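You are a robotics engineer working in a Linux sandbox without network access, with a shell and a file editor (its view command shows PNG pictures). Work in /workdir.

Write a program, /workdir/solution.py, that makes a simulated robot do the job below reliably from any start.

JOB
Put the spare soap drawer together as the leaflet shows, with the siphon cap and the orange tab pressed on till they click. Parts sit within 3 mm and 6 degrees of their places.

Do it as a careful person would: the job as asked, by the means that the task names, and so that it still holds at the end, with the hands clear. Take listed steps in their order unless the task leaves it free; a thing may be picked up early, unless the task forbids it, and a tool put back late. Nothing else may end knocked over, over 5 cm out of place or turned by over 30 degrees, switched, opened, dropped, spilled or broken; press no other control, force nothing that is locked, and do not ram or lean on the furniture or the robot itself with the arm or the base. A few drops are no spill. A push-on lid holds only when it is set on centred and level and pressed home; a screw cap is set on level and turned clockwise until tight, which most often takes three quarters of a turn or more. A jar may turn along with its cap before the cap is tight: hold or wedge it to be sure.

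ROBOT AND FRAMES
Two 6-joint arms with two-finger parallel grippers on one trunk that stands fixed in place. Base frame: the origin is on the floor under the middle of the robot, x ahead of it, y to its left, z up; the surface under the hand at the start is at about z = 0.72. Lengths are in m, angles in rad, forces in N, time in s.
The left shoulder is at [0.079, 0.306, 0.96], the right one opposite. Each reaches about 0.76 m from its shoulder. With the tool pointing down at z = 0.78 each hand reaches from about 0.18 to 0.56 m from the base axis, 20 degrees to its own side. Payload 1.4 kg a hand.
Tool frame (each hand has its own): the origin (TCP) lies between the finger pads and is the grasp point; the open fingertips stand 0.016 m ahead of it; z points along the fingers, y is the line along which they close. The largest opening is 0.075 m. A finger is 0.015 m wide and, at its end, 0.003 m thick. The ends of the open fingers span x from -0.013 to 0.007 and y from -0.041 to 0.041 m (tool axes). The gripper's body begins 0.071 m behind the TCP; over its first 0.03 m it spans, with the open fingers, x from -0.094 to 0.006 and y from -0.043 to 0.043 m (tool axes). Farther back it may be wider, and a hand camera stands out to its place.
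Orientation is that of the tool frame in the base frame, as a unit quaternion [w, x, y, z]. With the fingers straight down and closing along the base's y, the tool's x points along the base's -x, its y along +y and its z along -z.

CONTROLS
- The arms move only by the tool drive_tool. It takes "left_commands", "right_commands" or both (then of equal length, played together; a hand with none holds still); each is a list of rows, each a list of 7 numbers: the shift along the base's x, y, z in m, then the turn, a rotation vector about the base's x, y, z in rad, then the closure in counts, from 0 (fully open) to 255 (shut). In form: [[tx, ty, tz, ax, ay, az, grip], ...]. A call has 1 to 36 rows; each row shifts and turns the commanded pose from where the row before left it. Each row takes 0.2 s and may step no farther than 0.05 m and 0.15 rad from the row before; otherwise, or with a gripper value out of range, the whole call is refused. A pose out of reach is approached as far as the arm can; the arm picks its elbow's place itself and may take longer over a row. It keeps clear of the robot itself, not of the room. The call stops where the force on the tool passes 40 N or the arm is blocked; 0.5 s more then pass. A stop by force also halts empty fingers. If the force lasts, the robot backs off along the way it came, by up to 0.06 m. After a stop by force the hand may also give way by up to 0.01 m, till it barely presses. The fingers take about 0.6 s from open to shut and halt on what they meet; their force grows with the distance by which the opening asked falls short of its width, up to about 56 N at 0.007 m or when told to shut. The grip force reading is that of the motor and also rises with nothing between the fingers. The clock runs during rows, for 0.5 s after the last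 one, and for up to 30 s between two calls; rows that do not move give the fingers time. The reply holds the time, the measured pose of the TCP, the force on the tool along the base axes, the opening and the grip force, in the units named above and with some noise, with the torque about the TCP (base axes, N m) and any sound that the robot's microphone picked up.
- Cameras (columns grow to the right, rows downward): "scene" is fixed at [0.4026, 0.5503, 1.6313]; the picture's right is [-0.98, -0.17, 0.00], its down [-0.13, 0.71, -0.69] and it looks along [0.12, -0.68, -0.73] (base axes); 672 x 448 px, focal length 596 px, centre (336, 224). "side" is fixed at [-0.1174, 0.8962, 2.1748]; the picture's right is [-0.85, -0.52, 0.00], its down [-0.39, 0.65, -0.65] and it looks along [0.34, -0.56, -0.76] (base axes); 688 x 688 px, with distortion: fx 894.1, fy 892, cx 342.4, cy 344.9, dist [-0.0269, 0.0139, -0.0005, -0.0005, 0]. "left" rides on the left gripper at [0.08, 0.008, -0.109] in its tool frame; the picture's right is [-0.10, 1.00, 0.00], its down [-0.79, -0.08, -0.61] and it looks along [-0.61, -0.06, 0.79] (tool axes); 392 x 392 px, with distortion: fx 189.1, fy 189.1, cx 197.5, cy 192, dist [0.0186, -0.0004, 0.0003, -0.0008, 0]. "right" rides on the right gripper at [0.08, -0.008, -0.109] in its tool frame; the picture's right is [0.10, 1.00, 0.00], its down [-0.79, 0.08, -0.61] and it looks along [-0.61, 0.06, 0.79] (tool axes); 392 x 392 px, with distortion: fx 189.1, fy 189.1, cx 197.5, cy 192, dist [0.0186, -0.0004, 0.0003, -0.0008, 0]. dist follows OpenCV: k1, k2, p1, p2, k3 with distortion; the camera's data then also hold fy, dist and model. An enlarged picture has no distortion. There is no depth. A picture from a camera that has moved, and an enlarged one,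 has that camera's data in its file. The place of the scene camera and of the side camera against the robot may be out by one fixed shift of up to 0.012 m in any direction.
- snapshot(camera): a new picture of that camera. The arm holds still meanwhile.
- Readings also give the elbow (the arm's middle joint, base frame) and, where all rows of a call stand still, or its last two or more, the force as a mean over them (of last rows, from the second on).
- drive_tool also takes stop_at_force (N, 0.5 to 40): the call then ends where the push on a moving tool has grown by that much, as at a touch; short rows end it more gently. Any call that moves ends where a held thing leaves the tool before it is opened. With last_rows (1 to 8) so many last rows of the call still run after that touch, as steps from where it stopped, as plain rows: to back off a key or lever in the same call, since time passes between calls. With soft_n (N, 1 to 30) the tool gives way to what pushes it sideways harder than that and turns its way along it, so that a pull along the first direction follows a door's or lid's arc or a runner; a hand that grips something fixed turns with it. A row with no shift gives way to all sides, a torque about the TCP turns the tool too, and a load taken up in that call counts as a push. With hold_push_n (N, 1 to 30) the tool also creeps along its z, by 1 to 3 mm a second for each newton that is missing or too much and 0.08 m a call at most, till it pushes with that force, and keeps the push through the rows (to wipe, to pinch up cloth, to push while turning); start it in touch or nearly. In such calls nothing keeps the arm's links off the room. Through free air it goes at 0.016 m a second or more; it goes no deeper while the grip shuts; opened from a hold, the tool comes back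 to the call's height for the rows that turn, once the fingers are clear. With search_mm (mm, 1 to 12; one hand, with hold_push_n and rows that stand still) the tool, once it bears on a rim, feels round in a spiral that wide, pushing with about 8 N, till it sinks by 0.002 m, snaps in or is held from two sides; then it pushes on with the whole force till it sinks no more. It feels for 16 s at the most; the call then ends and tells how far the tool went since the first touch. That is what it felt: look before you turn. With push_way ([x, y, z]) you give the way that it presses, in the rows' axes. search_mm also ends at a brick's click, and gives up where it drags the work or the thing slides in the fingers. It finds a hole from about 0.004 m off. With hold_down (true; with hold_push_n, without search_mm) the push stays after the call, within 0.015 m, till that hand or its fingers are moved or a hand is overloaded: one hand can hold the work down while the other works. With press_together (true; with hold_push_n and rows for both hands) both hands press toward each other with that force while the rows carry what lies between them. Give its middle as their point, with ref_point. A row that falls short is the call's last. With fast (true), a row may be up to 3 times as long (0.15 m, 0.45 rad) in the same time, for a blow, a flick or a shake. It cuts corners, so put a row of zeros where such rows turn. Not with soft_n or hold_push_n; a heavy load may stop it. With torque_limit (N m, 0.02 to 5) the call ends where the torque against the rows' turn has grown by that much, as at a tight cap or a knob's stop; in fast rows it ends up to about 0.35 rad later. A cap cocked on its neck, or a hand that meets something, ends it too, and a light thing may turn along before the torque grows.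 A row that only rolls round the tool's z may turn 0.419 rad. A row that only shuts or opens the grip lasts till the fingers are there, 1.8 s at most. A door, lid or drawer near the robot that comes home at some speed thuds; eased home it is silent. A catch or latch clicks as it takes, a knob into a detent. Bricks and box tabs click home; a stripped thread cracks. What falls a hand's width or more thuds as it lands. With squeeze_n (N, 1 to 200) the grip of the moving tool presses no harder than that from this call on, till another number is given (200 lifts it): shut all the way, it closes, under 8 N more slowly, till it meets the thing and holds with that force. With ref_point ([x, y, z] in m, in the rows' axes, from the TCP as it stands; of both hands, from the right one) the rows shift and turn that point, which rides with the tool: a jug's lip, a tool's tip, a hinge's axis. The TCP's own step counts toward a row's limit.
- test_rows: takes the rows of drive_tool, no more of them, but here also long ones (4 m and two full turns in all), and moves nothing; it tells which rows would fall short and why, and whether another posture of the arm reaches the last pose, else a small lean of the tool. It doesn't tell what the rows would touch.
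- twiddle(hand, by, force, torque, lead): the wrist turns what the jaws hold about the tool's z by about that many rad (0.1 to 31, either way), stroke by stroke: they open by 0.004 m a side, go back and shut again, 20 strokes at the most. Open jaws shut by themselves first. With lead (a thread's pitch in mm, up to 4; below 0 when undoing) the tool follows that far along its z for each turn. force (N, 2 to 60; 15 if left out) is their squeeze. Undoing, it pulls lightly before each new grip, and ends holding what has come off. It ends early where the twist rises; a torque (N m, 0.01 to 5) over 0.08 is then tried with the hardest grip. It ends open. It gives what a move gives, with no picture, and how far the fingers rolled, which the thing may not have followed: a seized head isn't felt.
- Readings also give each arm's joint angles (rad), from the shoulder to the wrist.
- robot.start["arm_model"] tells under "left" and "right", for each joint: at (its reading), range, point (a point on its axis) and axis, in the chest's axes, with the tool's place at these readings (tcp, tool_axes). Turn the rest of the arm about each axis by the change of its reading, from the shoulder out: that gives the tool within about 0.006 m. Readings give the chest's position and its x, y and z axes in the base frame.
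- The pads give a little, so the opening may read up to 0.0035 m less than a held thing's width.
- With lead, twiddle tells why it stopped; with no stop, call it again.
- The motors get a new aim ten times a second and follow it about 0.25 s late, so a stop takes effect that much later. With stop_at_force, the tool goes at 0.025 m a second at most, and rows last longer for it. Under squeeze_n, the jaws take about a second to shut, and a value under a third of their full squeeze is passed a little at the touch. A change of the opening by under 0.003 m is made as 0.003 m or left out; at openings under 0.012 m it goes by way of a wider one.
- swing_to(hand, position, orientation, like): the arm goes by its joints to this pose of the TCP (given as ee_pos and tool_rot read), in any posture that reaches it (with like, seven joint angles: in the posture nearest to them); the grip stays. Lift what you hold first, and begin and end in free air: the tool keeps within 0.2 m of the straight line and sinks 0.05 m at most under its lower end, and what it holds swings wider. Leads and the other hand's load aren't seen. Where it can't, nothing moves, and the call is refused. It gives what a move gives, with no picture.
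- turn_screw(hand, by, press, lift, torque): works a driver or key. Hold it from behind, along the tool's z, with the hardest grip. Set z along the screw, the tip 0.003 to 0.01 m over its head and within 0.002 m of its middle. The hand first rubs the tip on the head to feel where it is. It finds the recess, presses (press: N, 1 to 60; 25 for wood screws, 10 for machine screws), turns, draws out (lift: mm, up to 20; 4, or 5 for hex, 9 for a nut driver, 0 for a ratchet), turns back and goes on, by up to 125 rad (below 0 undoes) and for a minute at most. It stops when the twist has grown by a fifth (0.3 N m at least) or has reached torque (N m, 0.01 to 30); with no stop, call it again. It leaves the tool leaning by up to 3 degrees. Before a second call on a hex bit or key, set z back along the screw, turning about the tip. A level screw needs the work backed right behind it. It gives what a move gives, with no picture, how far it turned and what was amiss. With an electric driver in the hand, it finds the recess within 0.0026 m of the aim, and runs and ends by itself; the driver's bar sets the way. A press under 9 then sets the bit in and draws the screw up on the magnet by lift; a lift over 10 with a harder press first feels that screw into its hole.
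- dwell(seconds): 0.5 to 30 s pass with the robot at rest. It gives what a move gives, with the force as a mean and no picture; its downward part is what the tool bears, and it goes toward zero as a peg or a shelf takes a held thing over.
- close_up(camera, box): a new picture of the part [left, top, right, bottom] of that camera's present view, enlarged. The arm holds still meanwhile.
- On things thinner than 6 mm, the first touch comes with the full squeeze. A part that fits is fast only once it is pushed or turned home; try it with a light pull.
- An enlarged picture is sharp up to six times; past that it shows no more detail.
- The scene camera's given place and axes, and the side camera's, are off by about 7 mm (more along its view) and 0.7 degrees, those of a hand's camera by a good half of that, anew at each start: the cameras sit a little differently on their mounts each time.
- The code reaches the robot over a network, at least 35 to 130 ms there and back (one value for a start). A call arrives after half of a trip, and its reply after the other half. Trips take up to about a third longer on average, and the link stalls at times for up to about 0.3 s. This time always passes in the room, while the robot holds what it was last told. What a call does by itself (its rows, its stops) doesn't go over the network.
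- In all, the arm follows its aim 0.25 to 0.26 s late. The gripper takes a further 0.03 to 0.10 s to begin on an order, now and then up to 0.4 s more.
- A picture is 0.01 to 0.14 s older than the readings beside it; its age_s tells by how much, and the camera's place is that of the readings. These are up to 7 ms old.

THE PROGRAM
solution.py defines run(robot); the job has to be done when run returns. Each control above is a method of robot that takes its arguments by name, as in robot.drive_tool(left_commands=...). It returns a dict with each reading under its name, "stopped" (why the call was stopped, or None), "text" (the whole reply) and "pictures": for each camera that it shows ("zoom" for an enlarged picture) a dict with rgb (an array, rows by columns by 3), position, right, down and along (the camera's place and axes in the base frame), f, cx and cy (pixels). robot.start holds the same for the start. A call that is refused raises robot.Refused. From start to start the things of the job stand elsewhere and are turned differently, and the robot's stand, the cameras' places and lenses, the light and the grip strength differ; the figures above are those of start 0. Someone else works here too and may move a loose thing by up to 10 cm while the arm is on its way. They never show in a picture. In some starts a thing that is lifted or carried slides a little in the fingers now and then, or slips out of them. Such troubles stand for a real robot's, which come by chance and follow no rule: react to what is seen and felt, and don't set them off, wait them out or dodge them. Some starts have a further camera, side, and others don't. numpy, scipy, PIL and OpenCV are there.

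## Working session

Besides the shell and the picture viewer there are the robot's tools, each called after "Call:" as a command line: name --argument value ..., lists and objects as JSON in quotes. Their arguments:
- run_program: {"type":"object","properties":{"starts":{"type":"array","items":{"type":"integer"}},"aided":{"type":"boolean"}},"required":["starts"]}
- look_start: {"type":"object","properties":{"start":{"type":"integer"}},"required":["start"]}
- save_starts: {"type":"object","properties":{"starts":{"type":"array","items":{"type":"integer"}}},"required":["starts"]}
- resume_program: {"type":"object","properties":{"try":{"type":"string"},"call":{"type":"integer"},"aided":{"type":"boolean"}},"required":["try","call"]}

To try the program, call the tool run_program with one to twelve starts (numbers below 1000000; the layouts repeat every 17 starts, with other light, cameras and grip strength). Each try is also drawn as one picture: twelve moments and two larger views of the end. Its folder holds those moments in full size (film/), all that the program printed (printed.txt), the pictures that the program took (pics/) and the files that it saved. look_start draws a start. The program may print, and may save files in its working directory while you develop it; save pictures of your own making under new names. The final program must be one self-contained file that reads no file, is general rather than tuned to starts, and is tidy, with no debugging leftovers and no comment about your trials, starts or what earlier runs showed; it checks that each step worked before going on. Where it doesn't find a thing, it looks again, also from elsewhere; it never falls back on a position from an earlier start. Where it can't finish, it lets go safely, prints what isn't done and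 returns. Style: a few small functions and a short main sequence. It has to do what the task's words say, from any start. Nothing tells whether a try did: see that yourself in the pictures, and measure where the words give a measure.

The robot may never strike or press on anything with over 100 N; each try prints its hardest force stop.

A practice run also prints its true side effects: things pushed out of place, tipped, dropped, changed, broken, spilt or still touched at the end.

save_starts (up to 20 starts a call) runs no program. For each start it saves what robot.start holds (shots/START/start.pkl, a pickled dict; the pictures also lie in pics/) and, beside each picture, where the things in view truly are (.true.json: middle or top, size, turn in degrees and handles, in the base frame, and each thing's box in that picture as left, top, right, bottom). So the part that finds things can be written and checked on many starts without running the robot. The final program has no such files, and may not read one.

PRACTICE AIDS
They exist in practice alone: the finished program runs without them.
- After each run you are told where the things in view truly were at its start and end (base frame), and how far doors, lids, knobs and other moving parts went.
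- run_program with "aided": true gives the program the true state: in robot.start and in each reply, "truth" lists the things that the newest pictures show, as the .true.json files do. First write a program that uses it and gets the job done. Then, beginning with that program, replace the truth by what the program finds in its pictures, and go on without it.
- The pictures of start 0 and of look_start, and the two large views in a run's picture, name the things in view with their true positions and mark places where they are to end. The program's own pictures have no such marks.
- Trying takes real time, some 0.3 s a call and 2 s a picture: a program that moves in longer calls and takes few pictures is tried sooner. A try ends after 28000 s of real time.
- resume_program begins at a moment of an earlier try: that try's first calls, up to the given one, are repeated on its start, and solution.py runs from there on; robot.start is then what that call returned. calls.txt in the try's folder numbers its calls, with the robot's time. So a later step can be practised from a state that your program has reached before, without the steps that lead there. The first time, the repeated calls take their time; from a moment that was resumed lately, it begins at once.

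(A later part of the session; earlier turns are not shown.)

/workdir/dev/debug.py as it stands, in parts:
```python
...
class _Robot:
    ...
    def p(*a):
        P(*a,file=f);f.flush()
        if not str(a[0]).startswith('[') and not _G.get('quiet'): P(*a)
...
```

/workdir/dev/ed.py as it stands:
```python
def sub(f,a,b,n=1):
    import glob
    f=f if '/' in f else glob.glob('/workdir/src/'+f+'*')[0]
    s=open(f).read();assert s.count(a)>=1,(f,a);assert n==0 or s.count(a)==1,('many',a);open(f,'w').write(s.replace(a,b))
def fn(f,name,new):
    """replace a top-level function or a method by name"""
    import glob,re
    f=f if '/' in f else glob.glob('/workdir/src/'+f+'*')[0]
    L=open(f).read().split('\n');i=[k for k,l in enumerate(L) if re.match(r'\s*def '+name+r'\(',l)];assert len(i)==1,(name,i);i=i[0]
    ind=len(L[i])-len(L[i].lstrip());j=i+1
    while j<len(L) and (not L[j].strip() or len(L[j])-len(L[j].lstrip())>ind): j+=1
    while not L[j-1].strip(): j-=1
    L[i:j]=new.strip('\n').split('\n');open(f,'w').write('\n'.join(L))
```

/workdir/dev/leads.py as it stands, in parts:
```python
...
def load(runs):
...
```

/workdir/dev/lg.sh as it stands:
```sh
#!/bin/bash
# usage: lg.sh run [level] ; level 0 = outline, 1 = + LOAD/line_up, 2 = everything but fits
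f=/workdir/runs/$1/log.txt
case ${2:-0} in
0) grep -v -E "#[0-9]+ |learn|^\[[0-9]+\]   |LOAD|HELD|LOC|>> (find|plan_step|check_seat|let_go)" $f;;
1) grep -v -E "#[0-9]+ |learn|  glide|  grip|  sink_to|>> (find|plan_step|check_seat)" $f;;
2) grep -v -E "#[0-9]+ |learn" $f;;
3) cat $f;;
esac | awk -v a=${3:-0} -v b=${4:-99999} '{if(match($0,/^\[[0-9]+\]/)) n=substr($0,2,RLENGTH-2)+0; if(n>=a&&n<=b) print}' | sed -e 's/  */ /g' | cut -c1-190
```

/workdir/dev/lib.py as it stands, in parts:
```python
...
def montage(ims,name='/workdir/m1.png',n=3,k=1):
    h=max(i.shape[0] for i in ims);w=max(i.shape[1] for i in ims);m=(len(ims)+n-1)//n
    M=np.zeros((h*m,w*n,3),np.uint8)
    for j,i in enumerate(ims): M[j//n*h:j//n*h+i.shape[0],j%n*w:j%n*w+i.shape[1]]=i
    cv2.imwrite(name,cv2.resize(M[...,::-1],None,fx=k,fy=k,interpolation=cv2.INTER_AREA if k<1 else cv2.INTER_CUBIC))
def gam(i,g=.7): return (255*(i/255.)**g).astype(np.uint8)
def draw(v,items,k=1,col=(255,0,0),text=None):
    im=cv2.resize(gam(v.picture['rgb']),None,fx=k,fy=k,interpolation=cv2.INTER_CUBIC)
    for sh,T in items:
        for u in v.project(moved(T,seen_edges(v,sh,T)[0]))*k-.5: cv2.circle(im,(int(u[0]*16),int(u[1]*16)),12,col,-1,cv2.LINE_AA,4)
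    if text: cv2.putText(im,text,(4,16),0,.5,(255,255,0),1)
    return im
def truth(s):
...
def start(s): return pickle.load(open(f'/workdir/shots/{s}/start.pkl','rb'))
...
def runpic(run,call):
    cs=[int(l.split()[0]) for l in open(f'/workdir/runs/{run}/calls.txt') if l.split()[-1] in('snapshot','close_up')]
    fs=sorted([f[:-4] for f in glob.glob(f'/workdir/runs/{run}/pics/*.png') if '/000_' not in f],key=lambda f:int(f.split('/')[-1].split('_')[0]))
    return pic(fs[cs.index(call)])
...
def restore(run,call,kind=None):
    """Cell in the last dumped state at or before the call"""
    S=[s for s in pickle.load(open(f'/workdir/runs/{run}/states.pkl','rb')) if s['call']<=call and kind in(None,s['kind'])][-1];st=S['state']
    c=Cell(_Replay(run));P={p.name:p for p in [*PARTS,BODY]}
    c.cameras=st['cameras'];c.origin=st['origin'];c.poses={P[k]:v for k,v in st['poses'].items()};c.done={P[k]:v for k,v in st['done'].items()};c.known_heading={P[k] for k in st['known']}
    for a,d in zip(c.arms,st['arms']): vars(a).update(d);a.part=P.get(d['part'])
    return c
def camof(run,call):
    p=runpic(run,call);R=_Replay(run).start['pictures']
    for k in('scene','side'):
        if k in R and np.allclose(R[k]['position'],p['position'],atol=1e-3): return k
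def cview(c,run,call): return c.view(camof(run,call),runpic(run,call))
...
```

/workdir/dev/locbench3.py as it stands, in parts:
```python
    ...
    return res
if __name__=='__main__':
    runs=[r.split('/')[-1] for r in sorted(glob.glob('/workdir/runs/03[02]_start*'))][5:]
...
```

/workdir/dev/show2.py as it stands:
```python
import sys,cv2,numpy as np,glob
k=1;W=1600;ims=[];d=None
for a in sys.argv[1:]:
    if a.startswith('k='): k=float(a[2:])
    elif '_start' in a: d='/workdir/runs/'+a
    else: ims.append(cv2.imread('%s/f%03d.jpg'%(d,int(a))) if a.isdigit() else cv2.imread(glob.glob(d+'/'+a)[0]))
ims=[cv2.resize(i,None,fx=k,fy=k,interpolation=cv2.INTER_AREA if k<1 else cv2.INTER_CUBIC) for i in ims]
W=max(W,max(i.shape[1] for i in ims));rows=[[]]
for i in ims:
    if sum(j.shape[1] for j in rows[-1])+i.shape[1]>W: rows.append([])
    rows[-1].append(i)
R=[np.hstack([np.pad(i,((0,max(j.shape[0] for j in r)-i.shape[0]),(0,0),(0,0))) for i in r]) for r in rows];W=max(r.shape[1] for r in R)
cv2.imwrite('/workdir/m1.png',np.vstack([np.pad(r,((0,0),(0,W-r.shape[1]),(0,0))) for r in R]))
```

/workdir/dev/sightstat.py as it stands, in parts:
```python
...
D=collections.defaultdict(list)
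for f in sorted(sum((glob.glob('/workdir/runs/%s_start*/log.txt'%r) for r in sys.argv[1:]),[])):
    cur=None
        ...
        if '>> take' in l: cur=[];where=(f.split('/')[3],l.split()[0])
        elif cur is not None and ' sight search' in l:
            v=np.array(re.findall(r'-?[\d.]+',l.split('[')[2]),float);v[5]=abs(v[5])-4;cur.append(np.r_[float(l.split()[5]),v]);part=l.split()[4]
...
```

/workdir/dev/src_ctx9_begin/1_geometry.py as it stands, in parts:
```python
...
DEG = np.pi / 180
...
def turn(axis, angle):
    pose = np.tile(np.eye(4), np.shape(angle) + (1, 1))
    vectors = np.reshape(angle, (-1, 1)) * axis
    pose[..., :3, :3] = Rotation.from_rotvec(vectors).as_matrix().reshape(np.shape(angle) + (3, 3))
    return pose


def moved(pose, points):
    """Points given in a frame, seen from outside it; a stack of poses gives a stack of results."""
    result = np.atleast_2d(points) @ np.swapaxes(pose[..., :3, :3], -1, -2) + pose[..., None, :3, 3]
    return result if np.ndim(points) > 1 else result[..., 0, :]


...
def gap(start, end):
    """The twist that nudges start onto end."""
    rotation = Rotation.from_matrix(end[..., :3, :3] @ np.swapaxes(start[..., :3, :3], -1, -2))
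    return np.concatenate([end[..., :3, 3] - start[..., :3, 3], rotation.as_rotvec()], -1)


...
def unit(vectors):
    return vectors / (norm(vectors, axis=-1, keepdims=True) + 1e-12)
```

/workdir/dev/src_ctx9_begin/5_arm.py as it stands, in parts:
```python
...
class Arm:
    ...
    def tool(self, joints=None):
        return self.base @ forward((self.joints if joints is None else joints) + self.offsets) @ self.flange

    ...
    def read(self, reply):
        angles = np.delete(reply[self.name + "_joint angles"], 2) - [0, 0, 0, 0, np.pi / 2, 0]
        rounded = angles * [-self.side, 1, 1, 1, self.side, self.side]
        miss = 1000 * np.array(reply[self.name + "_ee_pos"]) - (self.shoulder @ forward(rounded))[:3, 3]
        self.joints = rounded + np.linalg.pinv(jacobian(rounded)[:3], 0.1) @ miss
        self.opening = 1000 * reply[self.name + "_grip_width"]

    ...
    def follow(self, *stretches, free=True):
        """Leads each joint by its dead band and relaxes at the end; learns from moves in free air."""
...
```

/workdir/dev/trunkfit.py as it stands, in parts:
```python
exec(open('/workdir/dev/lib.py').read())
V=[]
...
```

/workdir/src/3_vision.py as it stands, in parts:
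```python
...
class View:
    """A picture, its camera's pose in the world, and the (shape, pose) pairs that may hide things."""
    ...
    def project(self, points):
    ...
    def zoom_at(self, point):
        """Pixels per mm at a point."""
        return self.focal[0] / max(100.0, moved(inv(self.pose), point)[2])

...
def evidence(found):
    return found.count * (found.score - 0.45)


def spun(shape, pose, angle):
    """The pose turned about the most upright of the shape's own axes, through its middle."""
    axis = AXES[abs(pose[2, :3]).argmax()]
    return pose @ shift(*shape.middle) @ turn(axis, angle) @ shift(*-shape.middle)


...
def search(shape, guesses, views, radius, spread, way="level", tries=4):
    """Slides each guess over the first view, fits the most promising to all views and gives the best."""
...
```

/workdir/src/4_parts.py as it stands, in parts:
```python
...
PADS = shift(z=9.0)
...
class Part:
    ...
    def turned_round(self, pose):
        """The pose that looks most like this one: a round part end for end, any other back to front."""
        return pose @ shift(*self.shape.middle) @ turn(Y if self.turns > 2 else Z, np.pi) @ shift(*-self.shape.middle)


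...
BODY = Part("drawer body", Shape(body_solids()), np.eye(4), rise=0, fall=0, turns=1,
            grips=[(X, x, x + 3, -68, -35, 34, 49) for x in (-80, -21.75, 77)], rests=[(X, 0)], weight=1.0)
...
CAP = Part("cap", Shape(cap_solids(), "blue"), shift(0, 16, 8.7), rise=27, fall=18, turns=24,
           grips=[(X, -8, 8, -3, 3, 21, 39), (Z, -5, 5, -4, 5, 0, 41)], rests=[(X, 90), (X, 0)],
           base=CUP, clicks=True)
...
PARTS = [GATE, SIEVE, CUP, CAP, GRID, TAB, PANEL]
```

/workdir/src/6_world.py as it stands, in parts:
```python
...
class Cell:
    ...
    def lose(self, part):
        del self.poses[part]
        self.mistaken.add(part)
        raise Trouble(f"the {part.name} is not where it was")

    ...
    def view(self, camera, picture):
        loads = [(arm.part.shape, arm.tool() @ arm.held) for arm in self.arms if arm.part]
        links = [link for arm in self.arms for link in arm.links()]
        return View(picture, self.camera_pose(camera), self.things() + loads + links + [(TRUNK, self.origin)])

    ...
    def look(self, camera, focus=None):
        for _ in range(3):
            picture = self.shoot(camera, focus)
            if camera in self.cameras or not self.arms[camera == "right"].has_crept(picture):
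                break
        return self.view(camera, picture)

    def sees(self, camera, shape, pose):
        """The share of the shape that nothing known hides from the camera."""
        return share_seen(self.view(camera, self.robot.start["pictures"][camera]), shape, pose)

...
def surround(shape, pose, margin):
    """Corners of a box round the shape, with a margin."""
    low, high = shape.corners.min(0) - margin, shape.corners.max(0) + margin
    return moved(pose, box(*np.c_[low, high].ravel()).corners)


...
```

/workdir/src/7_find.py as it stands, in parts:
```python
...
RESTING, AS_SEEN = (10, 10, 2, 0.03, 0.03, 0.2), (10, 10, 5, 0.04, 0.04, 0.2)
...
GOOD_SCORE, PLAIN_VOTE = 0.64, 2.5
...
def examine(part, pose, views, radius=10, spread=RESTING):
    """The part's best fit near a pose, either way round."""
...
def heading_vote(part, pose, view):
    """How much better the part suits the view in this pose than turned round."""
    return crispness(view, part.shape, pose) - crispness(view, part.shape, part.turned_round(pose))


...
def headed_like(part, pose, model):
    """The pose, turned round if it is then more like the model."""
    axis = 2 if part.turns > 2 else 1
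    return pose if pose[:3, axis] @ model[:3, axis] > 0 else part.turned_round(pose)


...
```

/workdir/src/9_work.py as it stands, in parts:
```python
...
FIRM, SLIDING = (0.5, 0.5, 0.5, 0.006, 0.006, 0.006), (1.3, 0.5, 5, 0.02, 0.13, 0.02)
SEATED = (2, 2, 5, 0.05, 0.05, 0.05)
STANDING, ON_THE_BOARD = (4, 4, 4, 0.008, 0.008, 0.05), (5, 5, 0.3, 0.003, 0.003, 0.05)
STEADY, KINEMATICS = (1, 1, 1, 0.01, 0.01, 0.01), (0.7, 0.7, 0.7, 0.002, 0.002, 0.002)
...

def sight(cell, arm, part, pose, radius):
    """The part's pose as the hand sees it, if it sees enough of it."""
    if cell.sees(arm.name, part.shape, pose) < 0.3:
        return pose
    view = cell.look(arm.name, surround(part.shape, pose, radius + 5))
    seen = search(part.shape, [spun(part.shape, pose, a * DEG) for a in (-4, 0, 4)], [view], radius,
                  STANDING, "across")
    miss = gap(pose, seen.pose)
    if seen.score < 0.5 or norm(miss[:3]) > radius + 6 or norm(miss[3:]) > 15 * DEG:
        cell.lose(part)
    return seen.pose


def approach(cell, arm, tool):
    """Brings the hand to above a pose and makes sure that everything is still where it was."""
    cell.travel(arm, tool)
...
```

```bash
cd /workdir && cat > dev/sightbench.py <<'E'
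exec(open('/workdir/dev/lib.py').read())
import re
P={p.name:p for p in PARTS}
def takes(names,runs):
  for d in sorted(sum((glob.glob('/workdir/runs/%s_start*'%r) for r in runs),[])):
    run=d.split('/')[-1];cur=None
    for l in open(d+'/log.txt'):
        if l[0]!='[': continue
        call=int(l[1:l.index(']')])
        if '>> take' in l: cur=dict(run=run,call=call,sights=[])
        elif cur is not None and ' grip calls' in l and not cur['sights']: cur['open']=float(l.split('->')[1])
        elif cur is not None and ' sight search' in l: cur['sights'].append(call);cur['part']=l.split()[4]
        elif cur is not None and ('HELD' in l or 'ADV' in l or '>> drag' in l):
            if len(cur['sights'])>2 and cur['part'] in names: yield cur
            cur=None
def views(t):
    c=restore(t['run'],t['call'],'adv');F=pickle.load(open('/workdir/runs/%s/follow.pkl'%t['run'],'rb'));part=P[t['part']];V=[]
    if part not in c.poses: return None,None,None
    for k in t['sights']:
        for a in c.arms: a.joints=[f for f in F if f['arm']==a.name and f['call']<k][-1]['q']
        a=c.arms[[f for f in F if f['call']<k][-1]['arm']=='right'];a.opening=t['open']
        V.append((c.view(a.name,runpic(t['run'],k)),a.tool()@PADS))
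    pose=c.poses[part]
    if part.turns==1: pose=max((pose,part.turned_round(pose)),key=lambda T:evidence(old(part,T,V[0][0],12)))
    return part,pose,V
def old(part,pose,view,radius): return search(part.shape,[spun(part.shape,pose,a*DEG) for a in(-4,0,4)],[view],radius,STANDING,"across")
def mk(yaw,bonus):
  def new(part,pose,view,radius):
    a=search(part.shape,[pose],[view],radius,(*STANDING[:5],yaw),"across");b=old(part,pose,view,radius)
    return b if b.score>a.score+bonus else a
  return new
if __name__=='__main__':
  M=[old,mk(.015,.05),mk(.008,.1)];R=[]
  for t in takes(sys.argv[1].split(','),sys.argv[2:]):
    part,p0,V=views(t)
    if part is None: continue
    row=[]
    for m in M:
        pose=p0;ys=[];ds=[];sc=[]
        for i,(v,pads) in enumerate(V):
            s=m(part,pose,v,[12,10,4][min(i,2)]);pt=moved(inv(pose),V[-1][1][:3,3]);ds.append(norm(moved(s.pose,pt)-moved(pose,pt)));pose=s.pose;ys.append(gap(p0,pose)[5]/DEG);sc.append(s.score)
        row+=[abs(np.array(ys)).max(),max(ds[1:]),min(sc)]
    R.append(row)
    if max(row[::3])>2.5: print(t['run'],t['call'],t['part'],np.array(row))
  print(np.percentile(R,[5,50,90,100],axis=0))
E
(python3 dev/sightbench.py panel 033 036 039 041 > /tmp/a.txt 2>&1 &  python3 dev/sightbench.py tab,cap 033 036 039 041 > /tmp/b.txt 2>&1; wait); cat /tmp/a.txt /tmp/b.txt
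```

```text
033_start51 523 panel [2.98 2.9  0.39 0.55 6.62 0.37 0.51 2.85 0.36]
033_start69 791 panel [8.   7.18 0.51 0.45 1.53 0.68 0.42 1.5  0.68]
039_start306 418 panel [2.73 2.94 0.71 2.73 2.97 0.71 2.72 3.11 0.73]
041_start405 478 panel [8.98 7.85 0.44 0.56 4.67 0.43 0.51 4.65 0.44]
041_start408 452 panel [2.75 5.11 0.77 2.75 5.1  0.77 2.75 5.1  0.78]
[[0.08 0.63 0.54 0.08 0.63 0.59 0.08 0.63 0.58]
 [0.23 1.48 0.79 0.23 1.53 0.79 0.23 1.48 0.78]
 [1.8  4.14 0.86 1.11 4.19 0.86 0.81 4.17 0.86]
 [8.98 7.85 0.89 2.75 6.62 0.89 2.75 5.1  0.89]]
033_start74 367 tab [4.08 6.96 0.67 3.93 5.51 0.63 4.44 6.24 0.64]
033_start79 290 cap [4.15 0.79 0.9  0.18 0.71 0.9  0.15 0.72 0.93]
036_start73 494 tab [7.82 8.05 0.55 6.9  5.91 0.52 0.08 5.75 0.41]
036_start73 552 tab [3.21 3.92 0.83 2.44 3.63 0.84 2.26 3.68 0.84]
036_start73 622 tab [3.11 1.99 0.74 0.25 1.98 0.71 0.23 1.98 0.72]
036_start82 278 cap [2.57 1.16 0.95 1.06 1.14 0.95 0.5  1.14 0.95]
036_start82 468 tab [3.61 1.6  0.82 0.16 1.45 0.8  0.08 1.45 0.81]
036_start87 425 tab [3.46 3.08 0.83 0.54 1.8  0.81 0.28 1.82 0.83]
039_start300 253 cap [8.37 1.66 0.92 0.23 1.67 0.91 0.15 1.65 0.91]
039_start303 313 tab [2.77 1.24 0.74 0.8  1.22 0.73 0.4  2.   0.73]
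039_start311 449 tab [2.62 0.99 0.85 0.44 0.65 0.84 0.32 0.67 0.82]
041_start403 570 tab [3.4  1.62 0.73 1.98 1.56 0.74 1.45 1.82 0.77]
041_start404 401 tab [4.94 7.36 0.72 0.79 0.95 0.72 4.97 2.32 0.73]
041_start405 250 cap [2.51 0.49 0.92 2.51 0.47 0.91 2.47 0.46 0.92]
041_start409 360 cap [3.1  0.84 0.91 2.12 0.78 0.91 1.22 0.67 0.9 ]
041_start409 515 tab [5.52 1.25 0.82 5.52 1.26 0.83 0.13 1.71 0.79]
041_start410 450 tab [2.57 2.19 0.79 0.16 0.83 0.78 0.08 0.76 0.75]
[[0.17 0.46 0.73 0.13 0.43 0.72 0.08 0.42 0.7 ]
 [0.72 1.18 0.87 0.42 1.17 0.88 0.27 1.15 0.87]
 [3.11 2.62 0.93 1.6  2.38 0.93 1.14 2.37 0.93]
 [8.37 8.05 0.95 6.9  6.01 0.95 4.97 6.24 0.95]]
```

```bash
cd /workdir && python3 - <<'E'
exec(open('dev/ed.py').read())
fn('9','sight','''
def sight(cell, arm, part, pose, radius):
    """The part's pose as the hand sees it, if it sees enough; it takes clear signs to believe that it has turned."""
    shape = part.shape
    if cell.sees(arm.name, shape, pose) < 0.3:
        return pose
    views = [cell.look(arm.name, surround(shape, pose, radius + 5))]
    shifted = search(shape, [pose], views, radius, SHIFTED, "across")
    turned = search(shape, [spun(shape, pose, angle * DEG) for angle in (-4, 0, 4)], views, radius, TURNED, "across")
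    seen = turned if turned.score > shifted.score + 0.08 else shifted
    miss = gap(pose, seen.pose)
    if seen.score < 0.5 or norm(miss[:3]) > radius + 6 or norm(miss[3:]) > 15 * DEG:
        cell.lose(part)
    return seen.pose
''')
sub('9','''SEATED = (2, 2, 5, 0.05, 0.05, 0.05)
STANDING, ON_THE_BOARD = (4, 4, 4, 0.008, 0.008, 0.05), (5, 5, 0.3, 0.003, 0.003, 0.05)''','''SHIFTED, TURNED = (4, 4, 4, 0.008, 0.008, 0.01), (4, 4, 4, 0.008, 0.008, 0.05)
SEATED, ON_THE_BOARD = (2, 2, 5, 0.05, 0.05, 0.05), (5, 5, 0.3, 0.003, 0.003, 0.05)''')
E
grep -n STANDING src/*; dev/lg.sh 041_start403 1 214 530 | grep -vE "HELD f|LOC" | cut -c1-130
```

```text
[214] << check_seat cup MISFIT [-0.3 -0.4 -0.1 -0.2 -0.1 0.1]
[214] ADV cap t=1021
[215] >> check_heading cap
[217] << plan_step right tilt 1 w 41.0 cost 9.1 [ 208.89 -104.38 8. ] q [0.75 0.91 1.45 0.82 0.02 0.62]
[217] >> take
[231] >> set_down right
[239] >> let_go right
[242] ADV cap t=1175
[243] << plan_step right tilt 21 w 16.0 cost 4.1 None q [-0.01 1.02 1.38 0.9 0.34 -1.18]
[243] >> take
[268] >> seat right
[273] HELD+ f280 0.63/0.70/0.71 0.75 121 [ 0.2 -0.4 0.1 0. 1.3 -0.2] open 14.2 
[273] LOAD cap vs entry [-0.7 5. 44.2 1. -1.3 -0.2]
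[282] line_up calls 8 miss 0.78 h 6.9 q [0.36 1.09 1.2 0.21 1.11 0.88]
[285] HELD+ f286 0.64/0.82/0.83 0.83 67 [ 1.1 -0. 1.3 0.2 1.7 -0. ] open 14.2 
[285] LOAD cap vs entry [-1.4 3.1 8.6 0.8 -1.7 -0.1]
[294] line_up calls 9 miss 0.55 h 5.5 q [0.35 1.09 1.23 0.14 1.14 0.85]
[297] HELD+ f292 0.93/0.94/0.94 0.93 47 [ 0.3 -0. -0.1 -0. -0. -0. ] open 14.2 
[297] LOAD cap vs entry [-1.3 2.3 5.9 0.7 0.1 -0. ]
[302] bear calls 2 3 moved [ 0.3 0.7 0.9 -0.3 0.1 -0.3]
[305] HELD+ f299 0.93/0.93/0.93 0.93 47 [-0.1 0. 0.1 -0.1 -0.1 0. ] open 14.2 
[305] LOAD cap vs entry [-2.5 1. 2.4 0.2 1.2 0.5]
[308] line_up calls 3 miss 0.15 h 5.4 q [0.35 1.09 1.23 0.14 1.14 0.85]
[311] HELD+ f305 0.93/0.93/0.93 0.93 47 [-0.2 0. 0.4 -0. 0.4 0. ] open 14.2 
[311] LOAD cap vs entry [-0.1 2. 6.1 0.5 -0. 0.1]
[316] bear calls 2 3 moved [ 0. 0.5 1.1 -0.2 0.1 -0.1]
[319] HELD+ f312 0.93/0.93/0.93 0.93 48 [ 0.5 0. -0.2 -0. -0. 0. ] open 14.2 
[319] LOAD cap vs entry [-1.2 1.4 2.2 0.3 1.4 1. ]
[324] line_up calls 5 miss 0.64 h 5.4 q [0.35 1.09 1.24 0.13 1.15 0.84]
[327] HELD+ f319 0.93/0.93/0.93 0.93 47 [-0. 0. -0.1 0.1 -0. 0. ] open 14.2 
[327] LOAD cap vs entry [-0.8 0.7 5.2 0.4 0.1 0.1]
[332] bear calls 2 3 moved [ 0. 0.3 0.6 -0.6 0.1 -0.3]
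[335] HELD+ f325 0.93/0.93/0.93 0.93 48 [-0.2 -0. 0.1 -0. 0. -0. ] open 14.2 
[335] LOAD cap vs entry [-2.6 -0.8 2.3 -0.1 1.6 0.7]
[339] line_up calls 4 miss 0.60 h 6.5 q [0.35 1.09 1.23 0.13 1.15 0.84]
[342] HELD+ f331 0.93/0.93/0.93 0.93 47 [ 0.1 -0. -0. -0. -0.3 -0. ] open 14.2 
[342] LOAD cap vs entry [-0.9 3.2 6.4 0.7 0.5 0. ]
[347] bear calls 2 3 moved [ 0.1 0.5 0.8 -0.2 0.1 -0.2]
[350] HELD+ f337 0.93/0.93/0.91 0.93 48 [ 0.1 0. -0.1 0. 0. 0. ] open 14.2 
[350] LOAD cap vs entry [-3. 2.4 1.9 0.3 1.5 0.8]
[355] line_up calls 5 miss 1.03 h 6.2 q [0.34 1.09 1.24 0.13 1.15 0.85]
[358] HELD+ f343 0.94/0.94/0.94 0.94 47 [ 0.1 -0. 0. 0. 0. -0. ] open 14.2 
[358] LOAD cap vs entry [ 0.6 1.8 6.3 0.7 0.2 -0. ]
[363] bear calls 2 3 moved [ 0.4 0.4 0.8 -0.5 0.1 -0.3]
[366] HELD+ f349 0.93/0.93/0.93 0.93 47 [-0.3 0. 0.4 0. 0.3 0. ] open 14.2 
[366] LOAD cap vs entry [-0.7 0.2 2.4 0.2 1.1 0.6]
[369] line_up calls 3 miss 0.34 h 5.8 q [0.34 1.1 1.22 0.13 1.15 0.84]
[372] HELD+ f356 0.93/0.93/0.93 0.93 47 [ 0.1 -0. -0.3 0. -0.2 0. ] open 14.2 
[372] LOAD cap vs entry [0.5 2.8 5.3 0.4 0.3 0.1]
[377] bear calls 2 3 moved [-0.3 0.3 0.7 -0.3 0.1 -0.2]
[380] HELD+ f362 0.93/0.93/0.93 0.93 48 [ 0.2 -0. 0.1 -0. -0.1 -0. ] open 14.2 
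[380] LOAD cap vs entry [-1.9 2. 1.9 0.1 1.6 0.7]
[384] line_up calls 4 miss 0.31 h 5.9 q [0.35 1.09 1.24 0.12 1.15 0.84]
[387] HELD+ f368 0.93/0.93/0.93 0.93 47 [-0.1 0. -0. -0. 0. 0. ] open 14.2 
[387] LOAD cap vs entry [-0.1 2.6 5.7 0.6 0.2 -0. ]
[392] bear calls 2 3 moved [ 0. 0.8 0.6 -0.7 -0. -0.5]
[395] HELD+ f374 0.93/0.91/0.93 0.93 47 [ 0.1 -0. 0. 0. -0.1 -0. ] open 14.2 
[395] LOAD cap vs entry [-2.2 1.5 1.8 -0.2 1.5 0.4]
[398] line_up calls 3 miss 0.51 h 3.1 q [0.35 1.09 1.25 0.12 1.15 0.84]
Trying again: the cap does not go in.
[398] ADV cap t=1919
[398] >> set_down right
[408] >> let_go right
[412] >> check_heading cap
[415] << plan_step right tilt 66 w 16.0 cost 10.4 [ 269.14 -136.17 8. ] q [ 0.48 0.74 2.63 -0.96 -0.98 -0.67]
[415] >> take
[427] >> set_down right
[436] >> let_go right
[439] ADV cap t=2140
[440] << plan_step right tilt 24 w 16.0 cost 4.2 None q [-0.2 0.84 1.77 0.65 0.4 -1.31]
[440] >> take
[454] >> seat right
[459] HELD+ f419 0.69/0.88/0.88 0.88 94 [-1.3 -0. 0.1 -0.1 -0.2 -0. ] open 14.8 
[459] LOAD cap vs entry [ 0.8 5.4 42.4 1.7 0.4 -0.2]
[466] line_up calls 6 miss 0.17 h 6.5 q [0.37 1.09 1.16 0.29 1.07 0.9 ]
[469] HELD+ f427 0.94/0.94/0.94 0.94 67 [-0. -0. 0. -0. 0. -0.] open 14.8 
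[469] LOAD cap vs entry [-0.8 2.3 6.3 0.6 0.1 -0. ]
[474] HELD+ f433 0.86/0.86/0.86 0.86 57 [ 0. -0. 0.1 -0. 0. -0. ] open 14.8 
[474] LOAD cap vs entry [ 0.4 -0.2 -7.4 0. -0.2 0. ]
[474] >> let_go right
[479] << check_seat cap MISFIT [-0.2 -2.3 4.2 0.4 0.1 0. ]
[479] ADV cap t=2340
[480] >> press cap
[489] line_up calls 1 miss 0.66 h 4.0 q [-0.51 1.08 0.86 0.86 -0.13 -0.31]
[493] bear calls 2 6 moved [ 0.9 0.4 0.1 0.1 -0.1 -0.1]
[494] TEXT ['heard: snap']
[495] bear calls 2 12 moved [-1. 0. -1.1 -0.1 0.1 0.1]
[499] << check_seat cap MISFIT [-0.6 -1.2 2.1 0.1 0.1 0. ]
[499] ADV cap t=2397
[500] >> press cap
[507] line_up calls 1 miss 0.72 h 3.7 q [-0.52 1.08 0.87 0.88 -0.16 -0.69]
[512] bear calls 2 6 moved [ 0.1 0.1 0.3 0. -0. 0. ]
[514] bear calls 2 12 moved [ 0.5 -0. -0.1 -0. 0. -0.1]
[516] bear calls 2 18 moved [-0.3 -0.5 0.3 -0.3 0.2 0. ]
[518] bear calls 2 23 moved [ 0.2 -0.6 -0.5 -0.2 0.2 -0. ]
[520] bear calls 2 27 moved [-0.1 0.3 0. -0.1 0.1 0. ]
[522] bear calls 2 30 moved [ 0.1 0.1 -0.2 -0.1 0.1 -0. ]
[526] CATCHUP [ 0.72 -0.43 0.81] [-0.04 -0.05 0.29 -0.13 -0.01 0.01]
[528] << check_seat cap MISFIT [-0.2 -0.4 1.3 -0. 0.2 0. ]
[528] ADV grid t=2485
[529] << plan_step right tilt 30 w 12.0 cost 2.1 None q [ 0.08 0.92 1.41 0.71 -0.51 -1.26]
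[529] >> take
```

```bash
cd /workdir && dev/lg.sh 041_start403 2 305 335 | cut -c1-130; python3 dev/show2.py 041_start403 305 312 433 k=0.9
```

```text
[305] LOC f298 0.75/0.46/0.74 0.75 402 [ 0.2 -0. -0.1 0. 0.1 -0. ]
[305] HELD+ f299 0.93/0.93/0.93 0.93 47 [-0.1 0. 0.1 -0.1 -0.1 0. ] open 14.2 
[305] LOAD cap vs entry [-2.5 1. 2.4 0.2 1.2 0.5]
[306] sink_to calls 1 by 17.4 short -0.7
[308] line_up calls 3 miss 0.15 h 5.4 q [0.35 1.09 1.23 0.14 1.14 0.85]
[311] LOC f304 0.76/0.75/0.75 0.76 381 [-0.2 -0.1 -0.4 -0. -0.1 0. ]
[311] HELD+ f305 0.93/0.93/0.93 0.93 47 [-0.2 0. 0.4 -0. 0.4 0. ] open 14.2 
[311] LOAD cap vs entry [-0.1 2. 6.1 0.5 -0. 0.1]
[314] sink_to calls 3 by -15.1 short 10.5
[316] bear calls 2 3 moved [ 0. 0.5 1.1 -0.2 0.1 -0.1]
[319] LOC f311 0.74/0.75/0.73 0.75 398 [ 0.8 -0.4 -0.5 0. 0.1 -0. ]
[319] HELD+ f312 0.93/0.93/0.93 0.93 48 [ 0.5 0. -0.2 -0. -0. 0. ] open 14.2 
[319] LOAD cap vs entry [-1.2 1.4 2.2 0.3 1.4 1. ]
[320] sink_to calls 1 by 17.6 short -1.0
[324] line_up calls 5 miss 0.64 h 5.4 q [0.35 1.09 1.24 0.13 1.15 0.84]
[327] LOC f318 0.73/0.48/0.73 0.73 387 [-0. 0.3 0.5 -0. 0.1 0. ]
[327] HELD+ f319 0.93/0.93/0.93 0.93 47 [-0. 0. -0.1 0.1 -0. 0. ] open 14.2 
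[327] LOAD cap vs entry [-0.8 0.7 5.2 0.4 0.1 0.1]
[330] sink_to calls 3 by -14.1 short 10.0
[332] bear calls 2 3 moved [ 0. 0.3 0.6 -0.6 0.1 -0.3]
[335] LOC f324 0.74/0.74/0.74 0.74 403 [-0.2 -0.1 -0.1 0. 0. -0. ]
[335] HELD+ f325 0.93/0.93/0.93 0.93 48 [-0.2 -0. 0.1 -0. 0. -0. ] open 14.2 
[335] LOAD cap vs entry [-2.6 -0.8 2.3 -0.1 1.6 0.7]
```

View /workdir/m1.png

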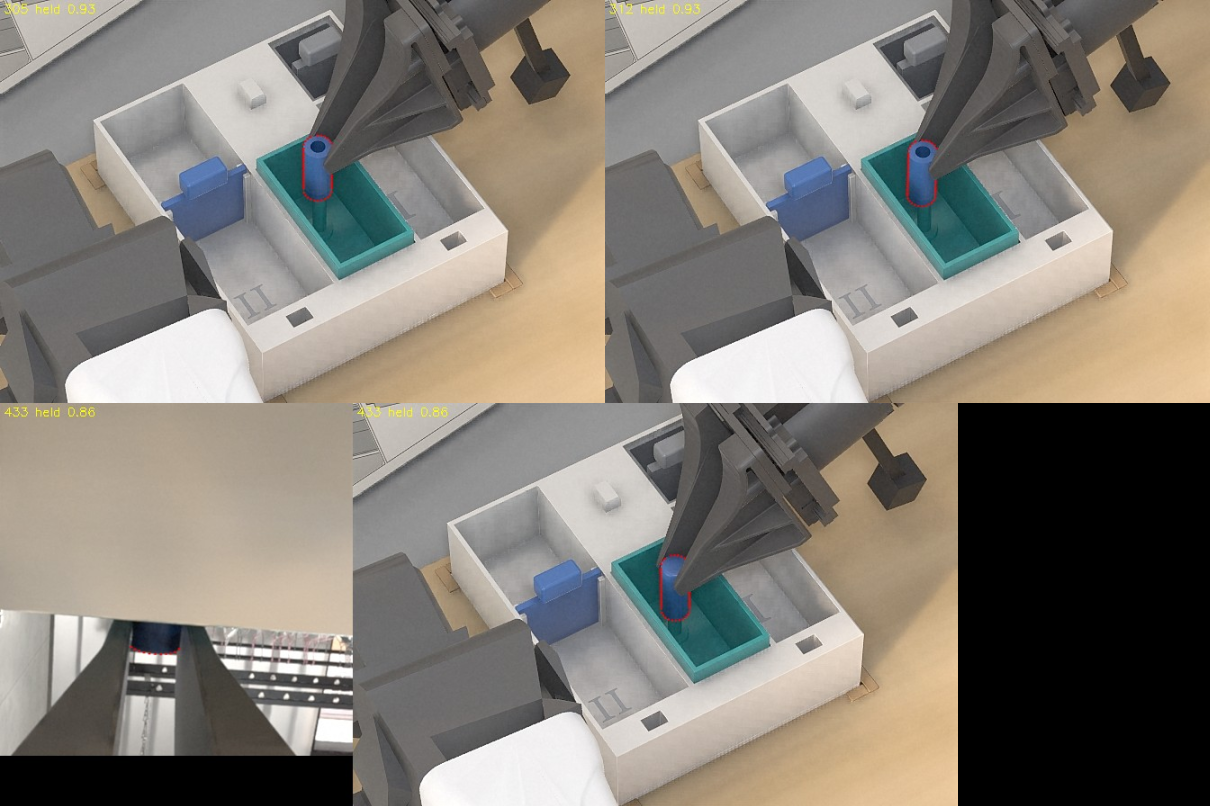

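```bash
cd /workdir && dev/lg.sh 041_start403 3 215 217 | cut -c1-130; python3 - <<'E'
exec(open('dev/lib.py').read())
run='041_start403';c=restore(run,214,'adv');F=pickle.load(open('runs/%s/follow.pkl'%run,'rb'))
print(open('runs/%s/calls.txt'%run).read().split('\n')[213:219],list(c.cameras))
ims=[]
for k in (217,):
    for a in c.arms: a.joints=[f for f in F if f['arm']==a.name and f['call']<k][-1]['q']
    v=cview(c,run,k);p=c.poses[CAP];s=examine(CAP,p,[v],15,AS_SEEN);h=headed_like(CAP,s.pose,p)
    print(camof(run,k),s.score,heading_vote(CAP,h,v),h[:3,2],unit(h[:3,3]-v.pose[:3,3])@h[:3,2],v.zoom_at(h[:3,3]))
    ims+=[draw(v,[]),draw(v,[(CAP.shape,h)]),draw(v,[(CAP.shape,CAP.turned_round(h))])]
ims+=[gam(c.robot.start['pictures'][k]['rgb']) for k in('scene','side')]
montage(ims,n=3,k=.75)
E
dev/lg.sh 041_start403 3 0 8
```

```text
[215] #239 has_left fit body 0.83 464 [-0.3 0.3 0.1 0. 0.1 0.1]
[215] #240 has_left fit cap 0.69 97 [-1. 0.2 -0.3 0. -0. -0.1]
[215] #241 has_left fit tab 0.93 125 [-0.1 1.1 0.5 -0. -0. 0. ]
[215] #242 has_left fit panel 0.84 520 [-0.2 0. -0.1 0.1 0.1 0.2]
[215] >> check_heading cap
[217] #243 examine search cap 0.77 98 [ 2.4 -0.4 -1.1 -0.8 0.8 14.7]
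[217] #244 examine search cap 0.96 62 [-7.7 2.5 -1.4 -0.4 0.3 14.8]
[217] >> plan_step cap
[217] << plan_step right tilt 1 w 41.0 cost 9.1 [ 208.89 -104.38 8. ] q [0.75 0.91 1.45 0.82 0.02 0.62]
[217] >> take
['214 517.7 s close_up', '215 518.7 s snapshot', '216 526.2 s drive_tool', '217 526.3 s close_up', '218 550.9 s drive_tool', '219 551.0 s snapshot'] ['scene']
scene 0.7731516 3.7383828 [ 0.28  0.96 -0.03] 0.5310515453992033 2.08489417764258
[3] #1 find_body search body 0.81 1400 [ 21.7 263.3 3.2 -1.2 -0.2 34.8]
[4] #2 find_body refine body 0.83 1400 [ 1.3 -1.2 -3.5 0.1 0.6 0.1]
[5] #3 find_body search body 0.42 1397 [-107.4 22.8 1.6 5.6 1.2 19.2]
[6] #4 find_body refine body 0.25 1398 [-0.8 -0.1 0.9 -0.6 0.2 -0.5]
[8] #5 calibrate_mount search fingers 0.75 248 [-11. 0.3 9. -0.3 0.2 -0.2]
```

View /workdir/m1.png

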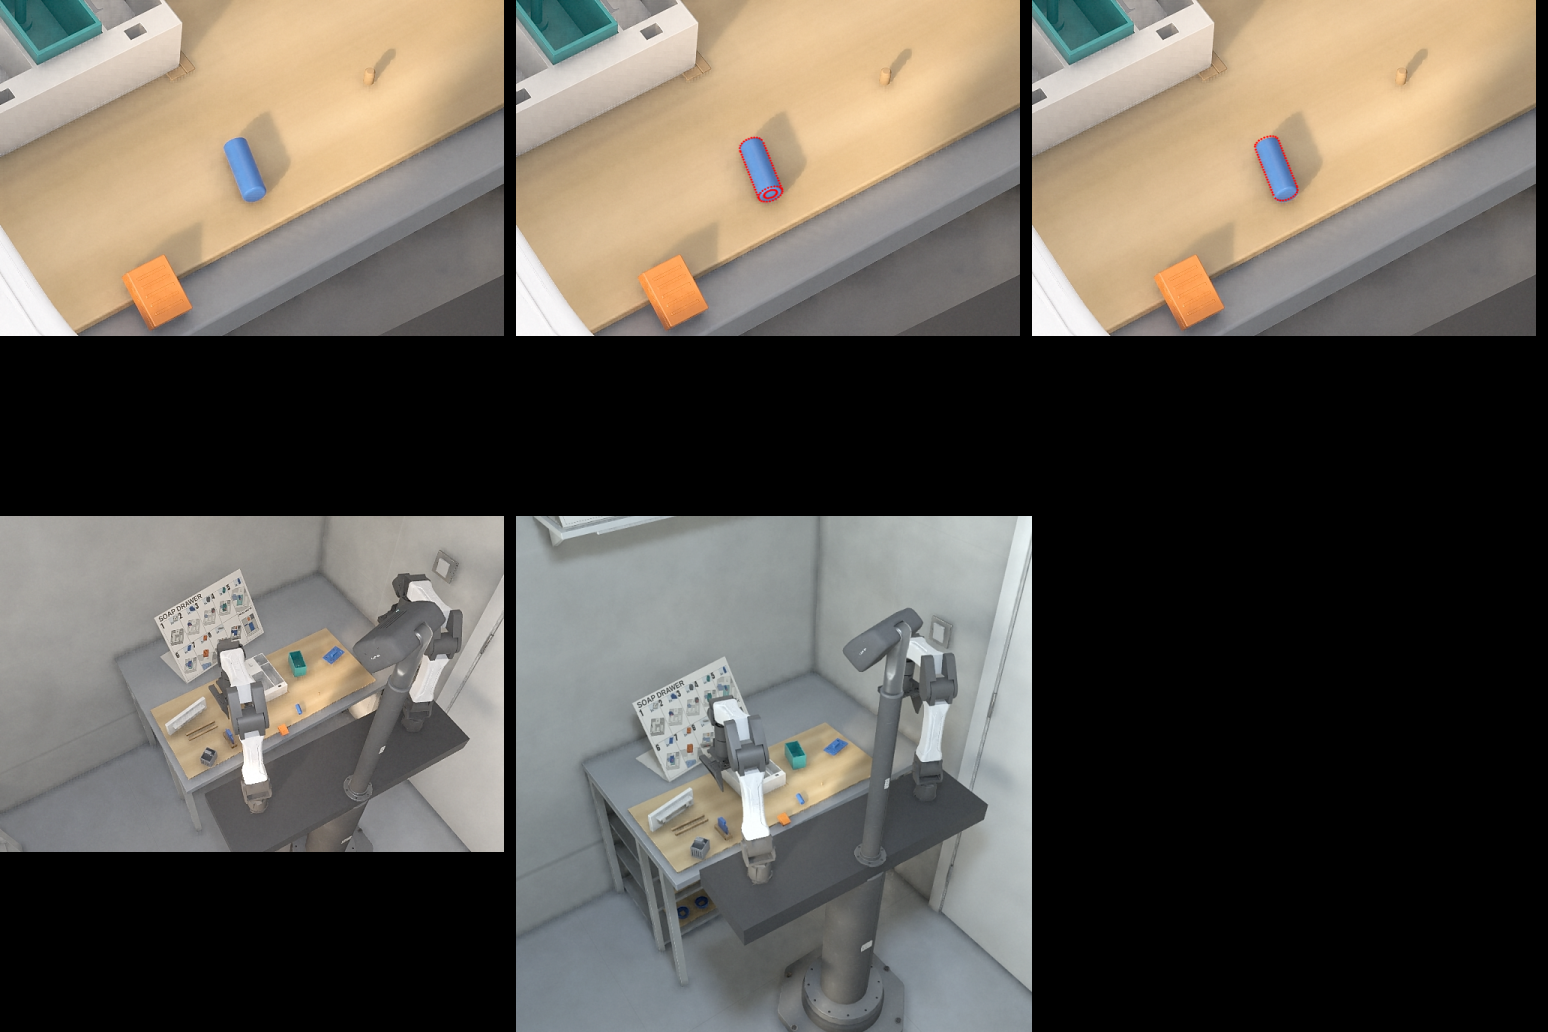

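```bash
cd /workdir && cat > dev/capset.py <<'E'
exec(open('/workdir/dev/lib.py').read())
out=[]
for d in sorted(glob.glob('/workdir/runs/0[34]*_start*')):
    run=d.split('/')[-1]
    if not os.path.exists(d+'/states.pkl') or not os.path.exists(d+'/log.txt'): continue
    L=open(d+'/log.txt').read().split('\n')
    if not any('find_body' in l and l.startswith('[3]') for l in L[:3]): continue
    if len(open(d+'/calls.txt').read().split('\n'))>int([l for l in L if l.startswith('[')][-1].split(']')[0][1:])+8: continue
    try: c=restore(run,170,'adv')
    except Exception as e: continue
    T=truth(int(run.split('start')[1])%17)[1].get('cap')
    if T is None: continue
    F=pickle.load(open(d+'/follow.pkl','rb'));calls=[];seen=False
    for l in L:
        if 'ADV cap' in l: seen=True
        if seen and '>> take' in l: break
        if 'examine search cap' in l and float(l.split()[5])>.6: k=int(l[1:l.index(']')]);calls+=[k,k-1]
    for k in sorted(set(calls)):
        try: p=runpic(run,k)
        except ValueError: continue
        for a in c.arms: a.joints=[f for f in F if f['arm']==a.name and f['call']<k][-1]['q'];a.part=None
        cam=camof(run,k) or [f for f in F if f['call']<k][-1]['arm']
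        if 'dist' in p or (cam=='scene' and p['f']<900): continue
        c.poses={BODY:np.eye(4)};c.done={}
        v=c.view(cam,p);s=examine(CAP,T,[v],15,AS_SEEN);h=headed_like(CAP,s.pose,T)
        if s.score>GOOD_SCORE and h[:3,2]@T[:3,2]>.95 and norm(moved(h-T,CAP.shape.middle))<12: out.append((run,k,cam,p,v.pose,h))
pickle.dump(out,open('/tmp/capset.pkl','wb'));print(len(out))
E
time python3 dev/capset.py; cat > dev/capcue.py <<'E'
exec(open('/workdir/dev/lib.py').read())
D=pickle.load(open('/tmp/capset.pkl','rb'));R=[];ims=[]
ring=moved(turn(Z,np.arange(24)*np.pi/12),X)
for run,k,cam,p,vp,h in D:
    v=View(p,vp);facing=unit(moved(h,CAP.shape.middle)-vp[:3,3])@h[:3,2]
    g=h if facing>0 else CAP.turned_round(h)
    at=lambda r:cv2.remap(v.image,(v.project(moved(g,r*ring))-.5).astype(np.float32)[None],None,1)[0].mean(1)
    px=v.project(moved(g,4.3*ring));n=unit(px-v.project(g[:3,3]))
    dark=np.log(np.median(at(5.6))/np.median(at(2.5)))
    R.append((facing,heading_vote(CAP,h,v),dark,v.zoom_at(h[:3,3]),cam in('left','right')))
R=np.array(R,float);np.set_printoptions(threshold=9999)
for lo,hi in((-1,-.7),(-.7,-.5),(-.5,-.35),(-.35,-.2),(-.2,0),(0,.2),(.2,.35),(.35,.5),(.5,.7),(.7,1)):
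    r=R[(R[:,0]>lo)&(R[:,0]<=hi)]
    if len(r): print((lo,hi),len(r),'hand',int(r[:,4].sum()),'vote',np.percentile(r[:,1],[0,10,50,100]),'dark',np.percentile(r[:,2],[0,10,50,90,100]))
E
python3 dev/capcue.py
```

```text
121
(-1, -0.7) 7 hand 3 vote [2.31 2.49 3.41 3.84] dark [-0.04 -0.01  0.02  0.07  0.15]
(-0.7, -0.5) 17 hand 0 vote [-4.54 -4.2   4.06  4.78] dark [-0.02 -0.01  0.01  0.04  0.05]
(-0.5, -0.35) 16 hand 0 vote [-5.53 -1.08  4.92  5.71] dark [-0.01 -0.    0.03  0.05  0.05]
(-0.35, -0.2) 5 hand 0 vote [2.74 3.16 4.18 4.4 ] dark [0.01 0.01 0.02 0.04 0.05]
(-0.2, 0) 12 hand 1 vote [-2.15 -1.92 -1.53  0.84] dark [-0.05 -0.03 -0.    0.    0.09]
(0, 0.2) 8 hand 0 vote [1.   1.   4.62 5.65] dark [-0.02 -0.01  0.4   0.51  0.56]
(0.2, 0.35) 25 hand 0 vote [-2.76  0.36  7.48  9.98] dark [-0.08  0.11  0.51  0.7   0.81]
(0.35, 0.5) 13 hand 0 vote [-3.27 -3.05  8.45  9.71] dark [-0.05  0.01  0.54  0.83  0.85]
(0.5, 0.7) 10 hand 0 vote [-4.9  -4.81  2.37  9.69] dark [-0.01  0.01  0.21  0.81  0.82]
(0.7, 1) 8 hand 6 vote [-4.49 -4.1   8.57  9.14] dark [-0.    0.01  0.67  0.81  0.83]
real	3m8.939s
user	3m7.268s
sys	0m0.753s
```

```bash
cd /workdir && cat >> dev/capcue.py <<'E'
for (run,k,cam,p,vp,h),r in zip(D,R):
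    if (r[0]>.1 and r[2]<.35) or (r[0]<-.2 and (r[1]<0 or r[2]>.1)):
        v=View(p,vp);u=v.project(moved(h,CAP.shape.middle))[0];w=int(28*r[3])
        im=cv2.resize(cv2.getRectSubPix(gam(p['rgb']),(2*w,2*w),tuple(u)),(200,200),interpolation=cv2.INTER_CUBIC)
        cv2.putText(im,'%s %d'%(run,k),(2,12),0,.4,(255,255,0));cv2.putText(im,'%.2f %.1f %.2f'%tuple(r[:3]),(2,192),0,.45,(255,255,0));ims.append(im)
montage(ims,n=7)
E
python3 dev/capcue.py >/dev/null
```

```text
(no output)
```

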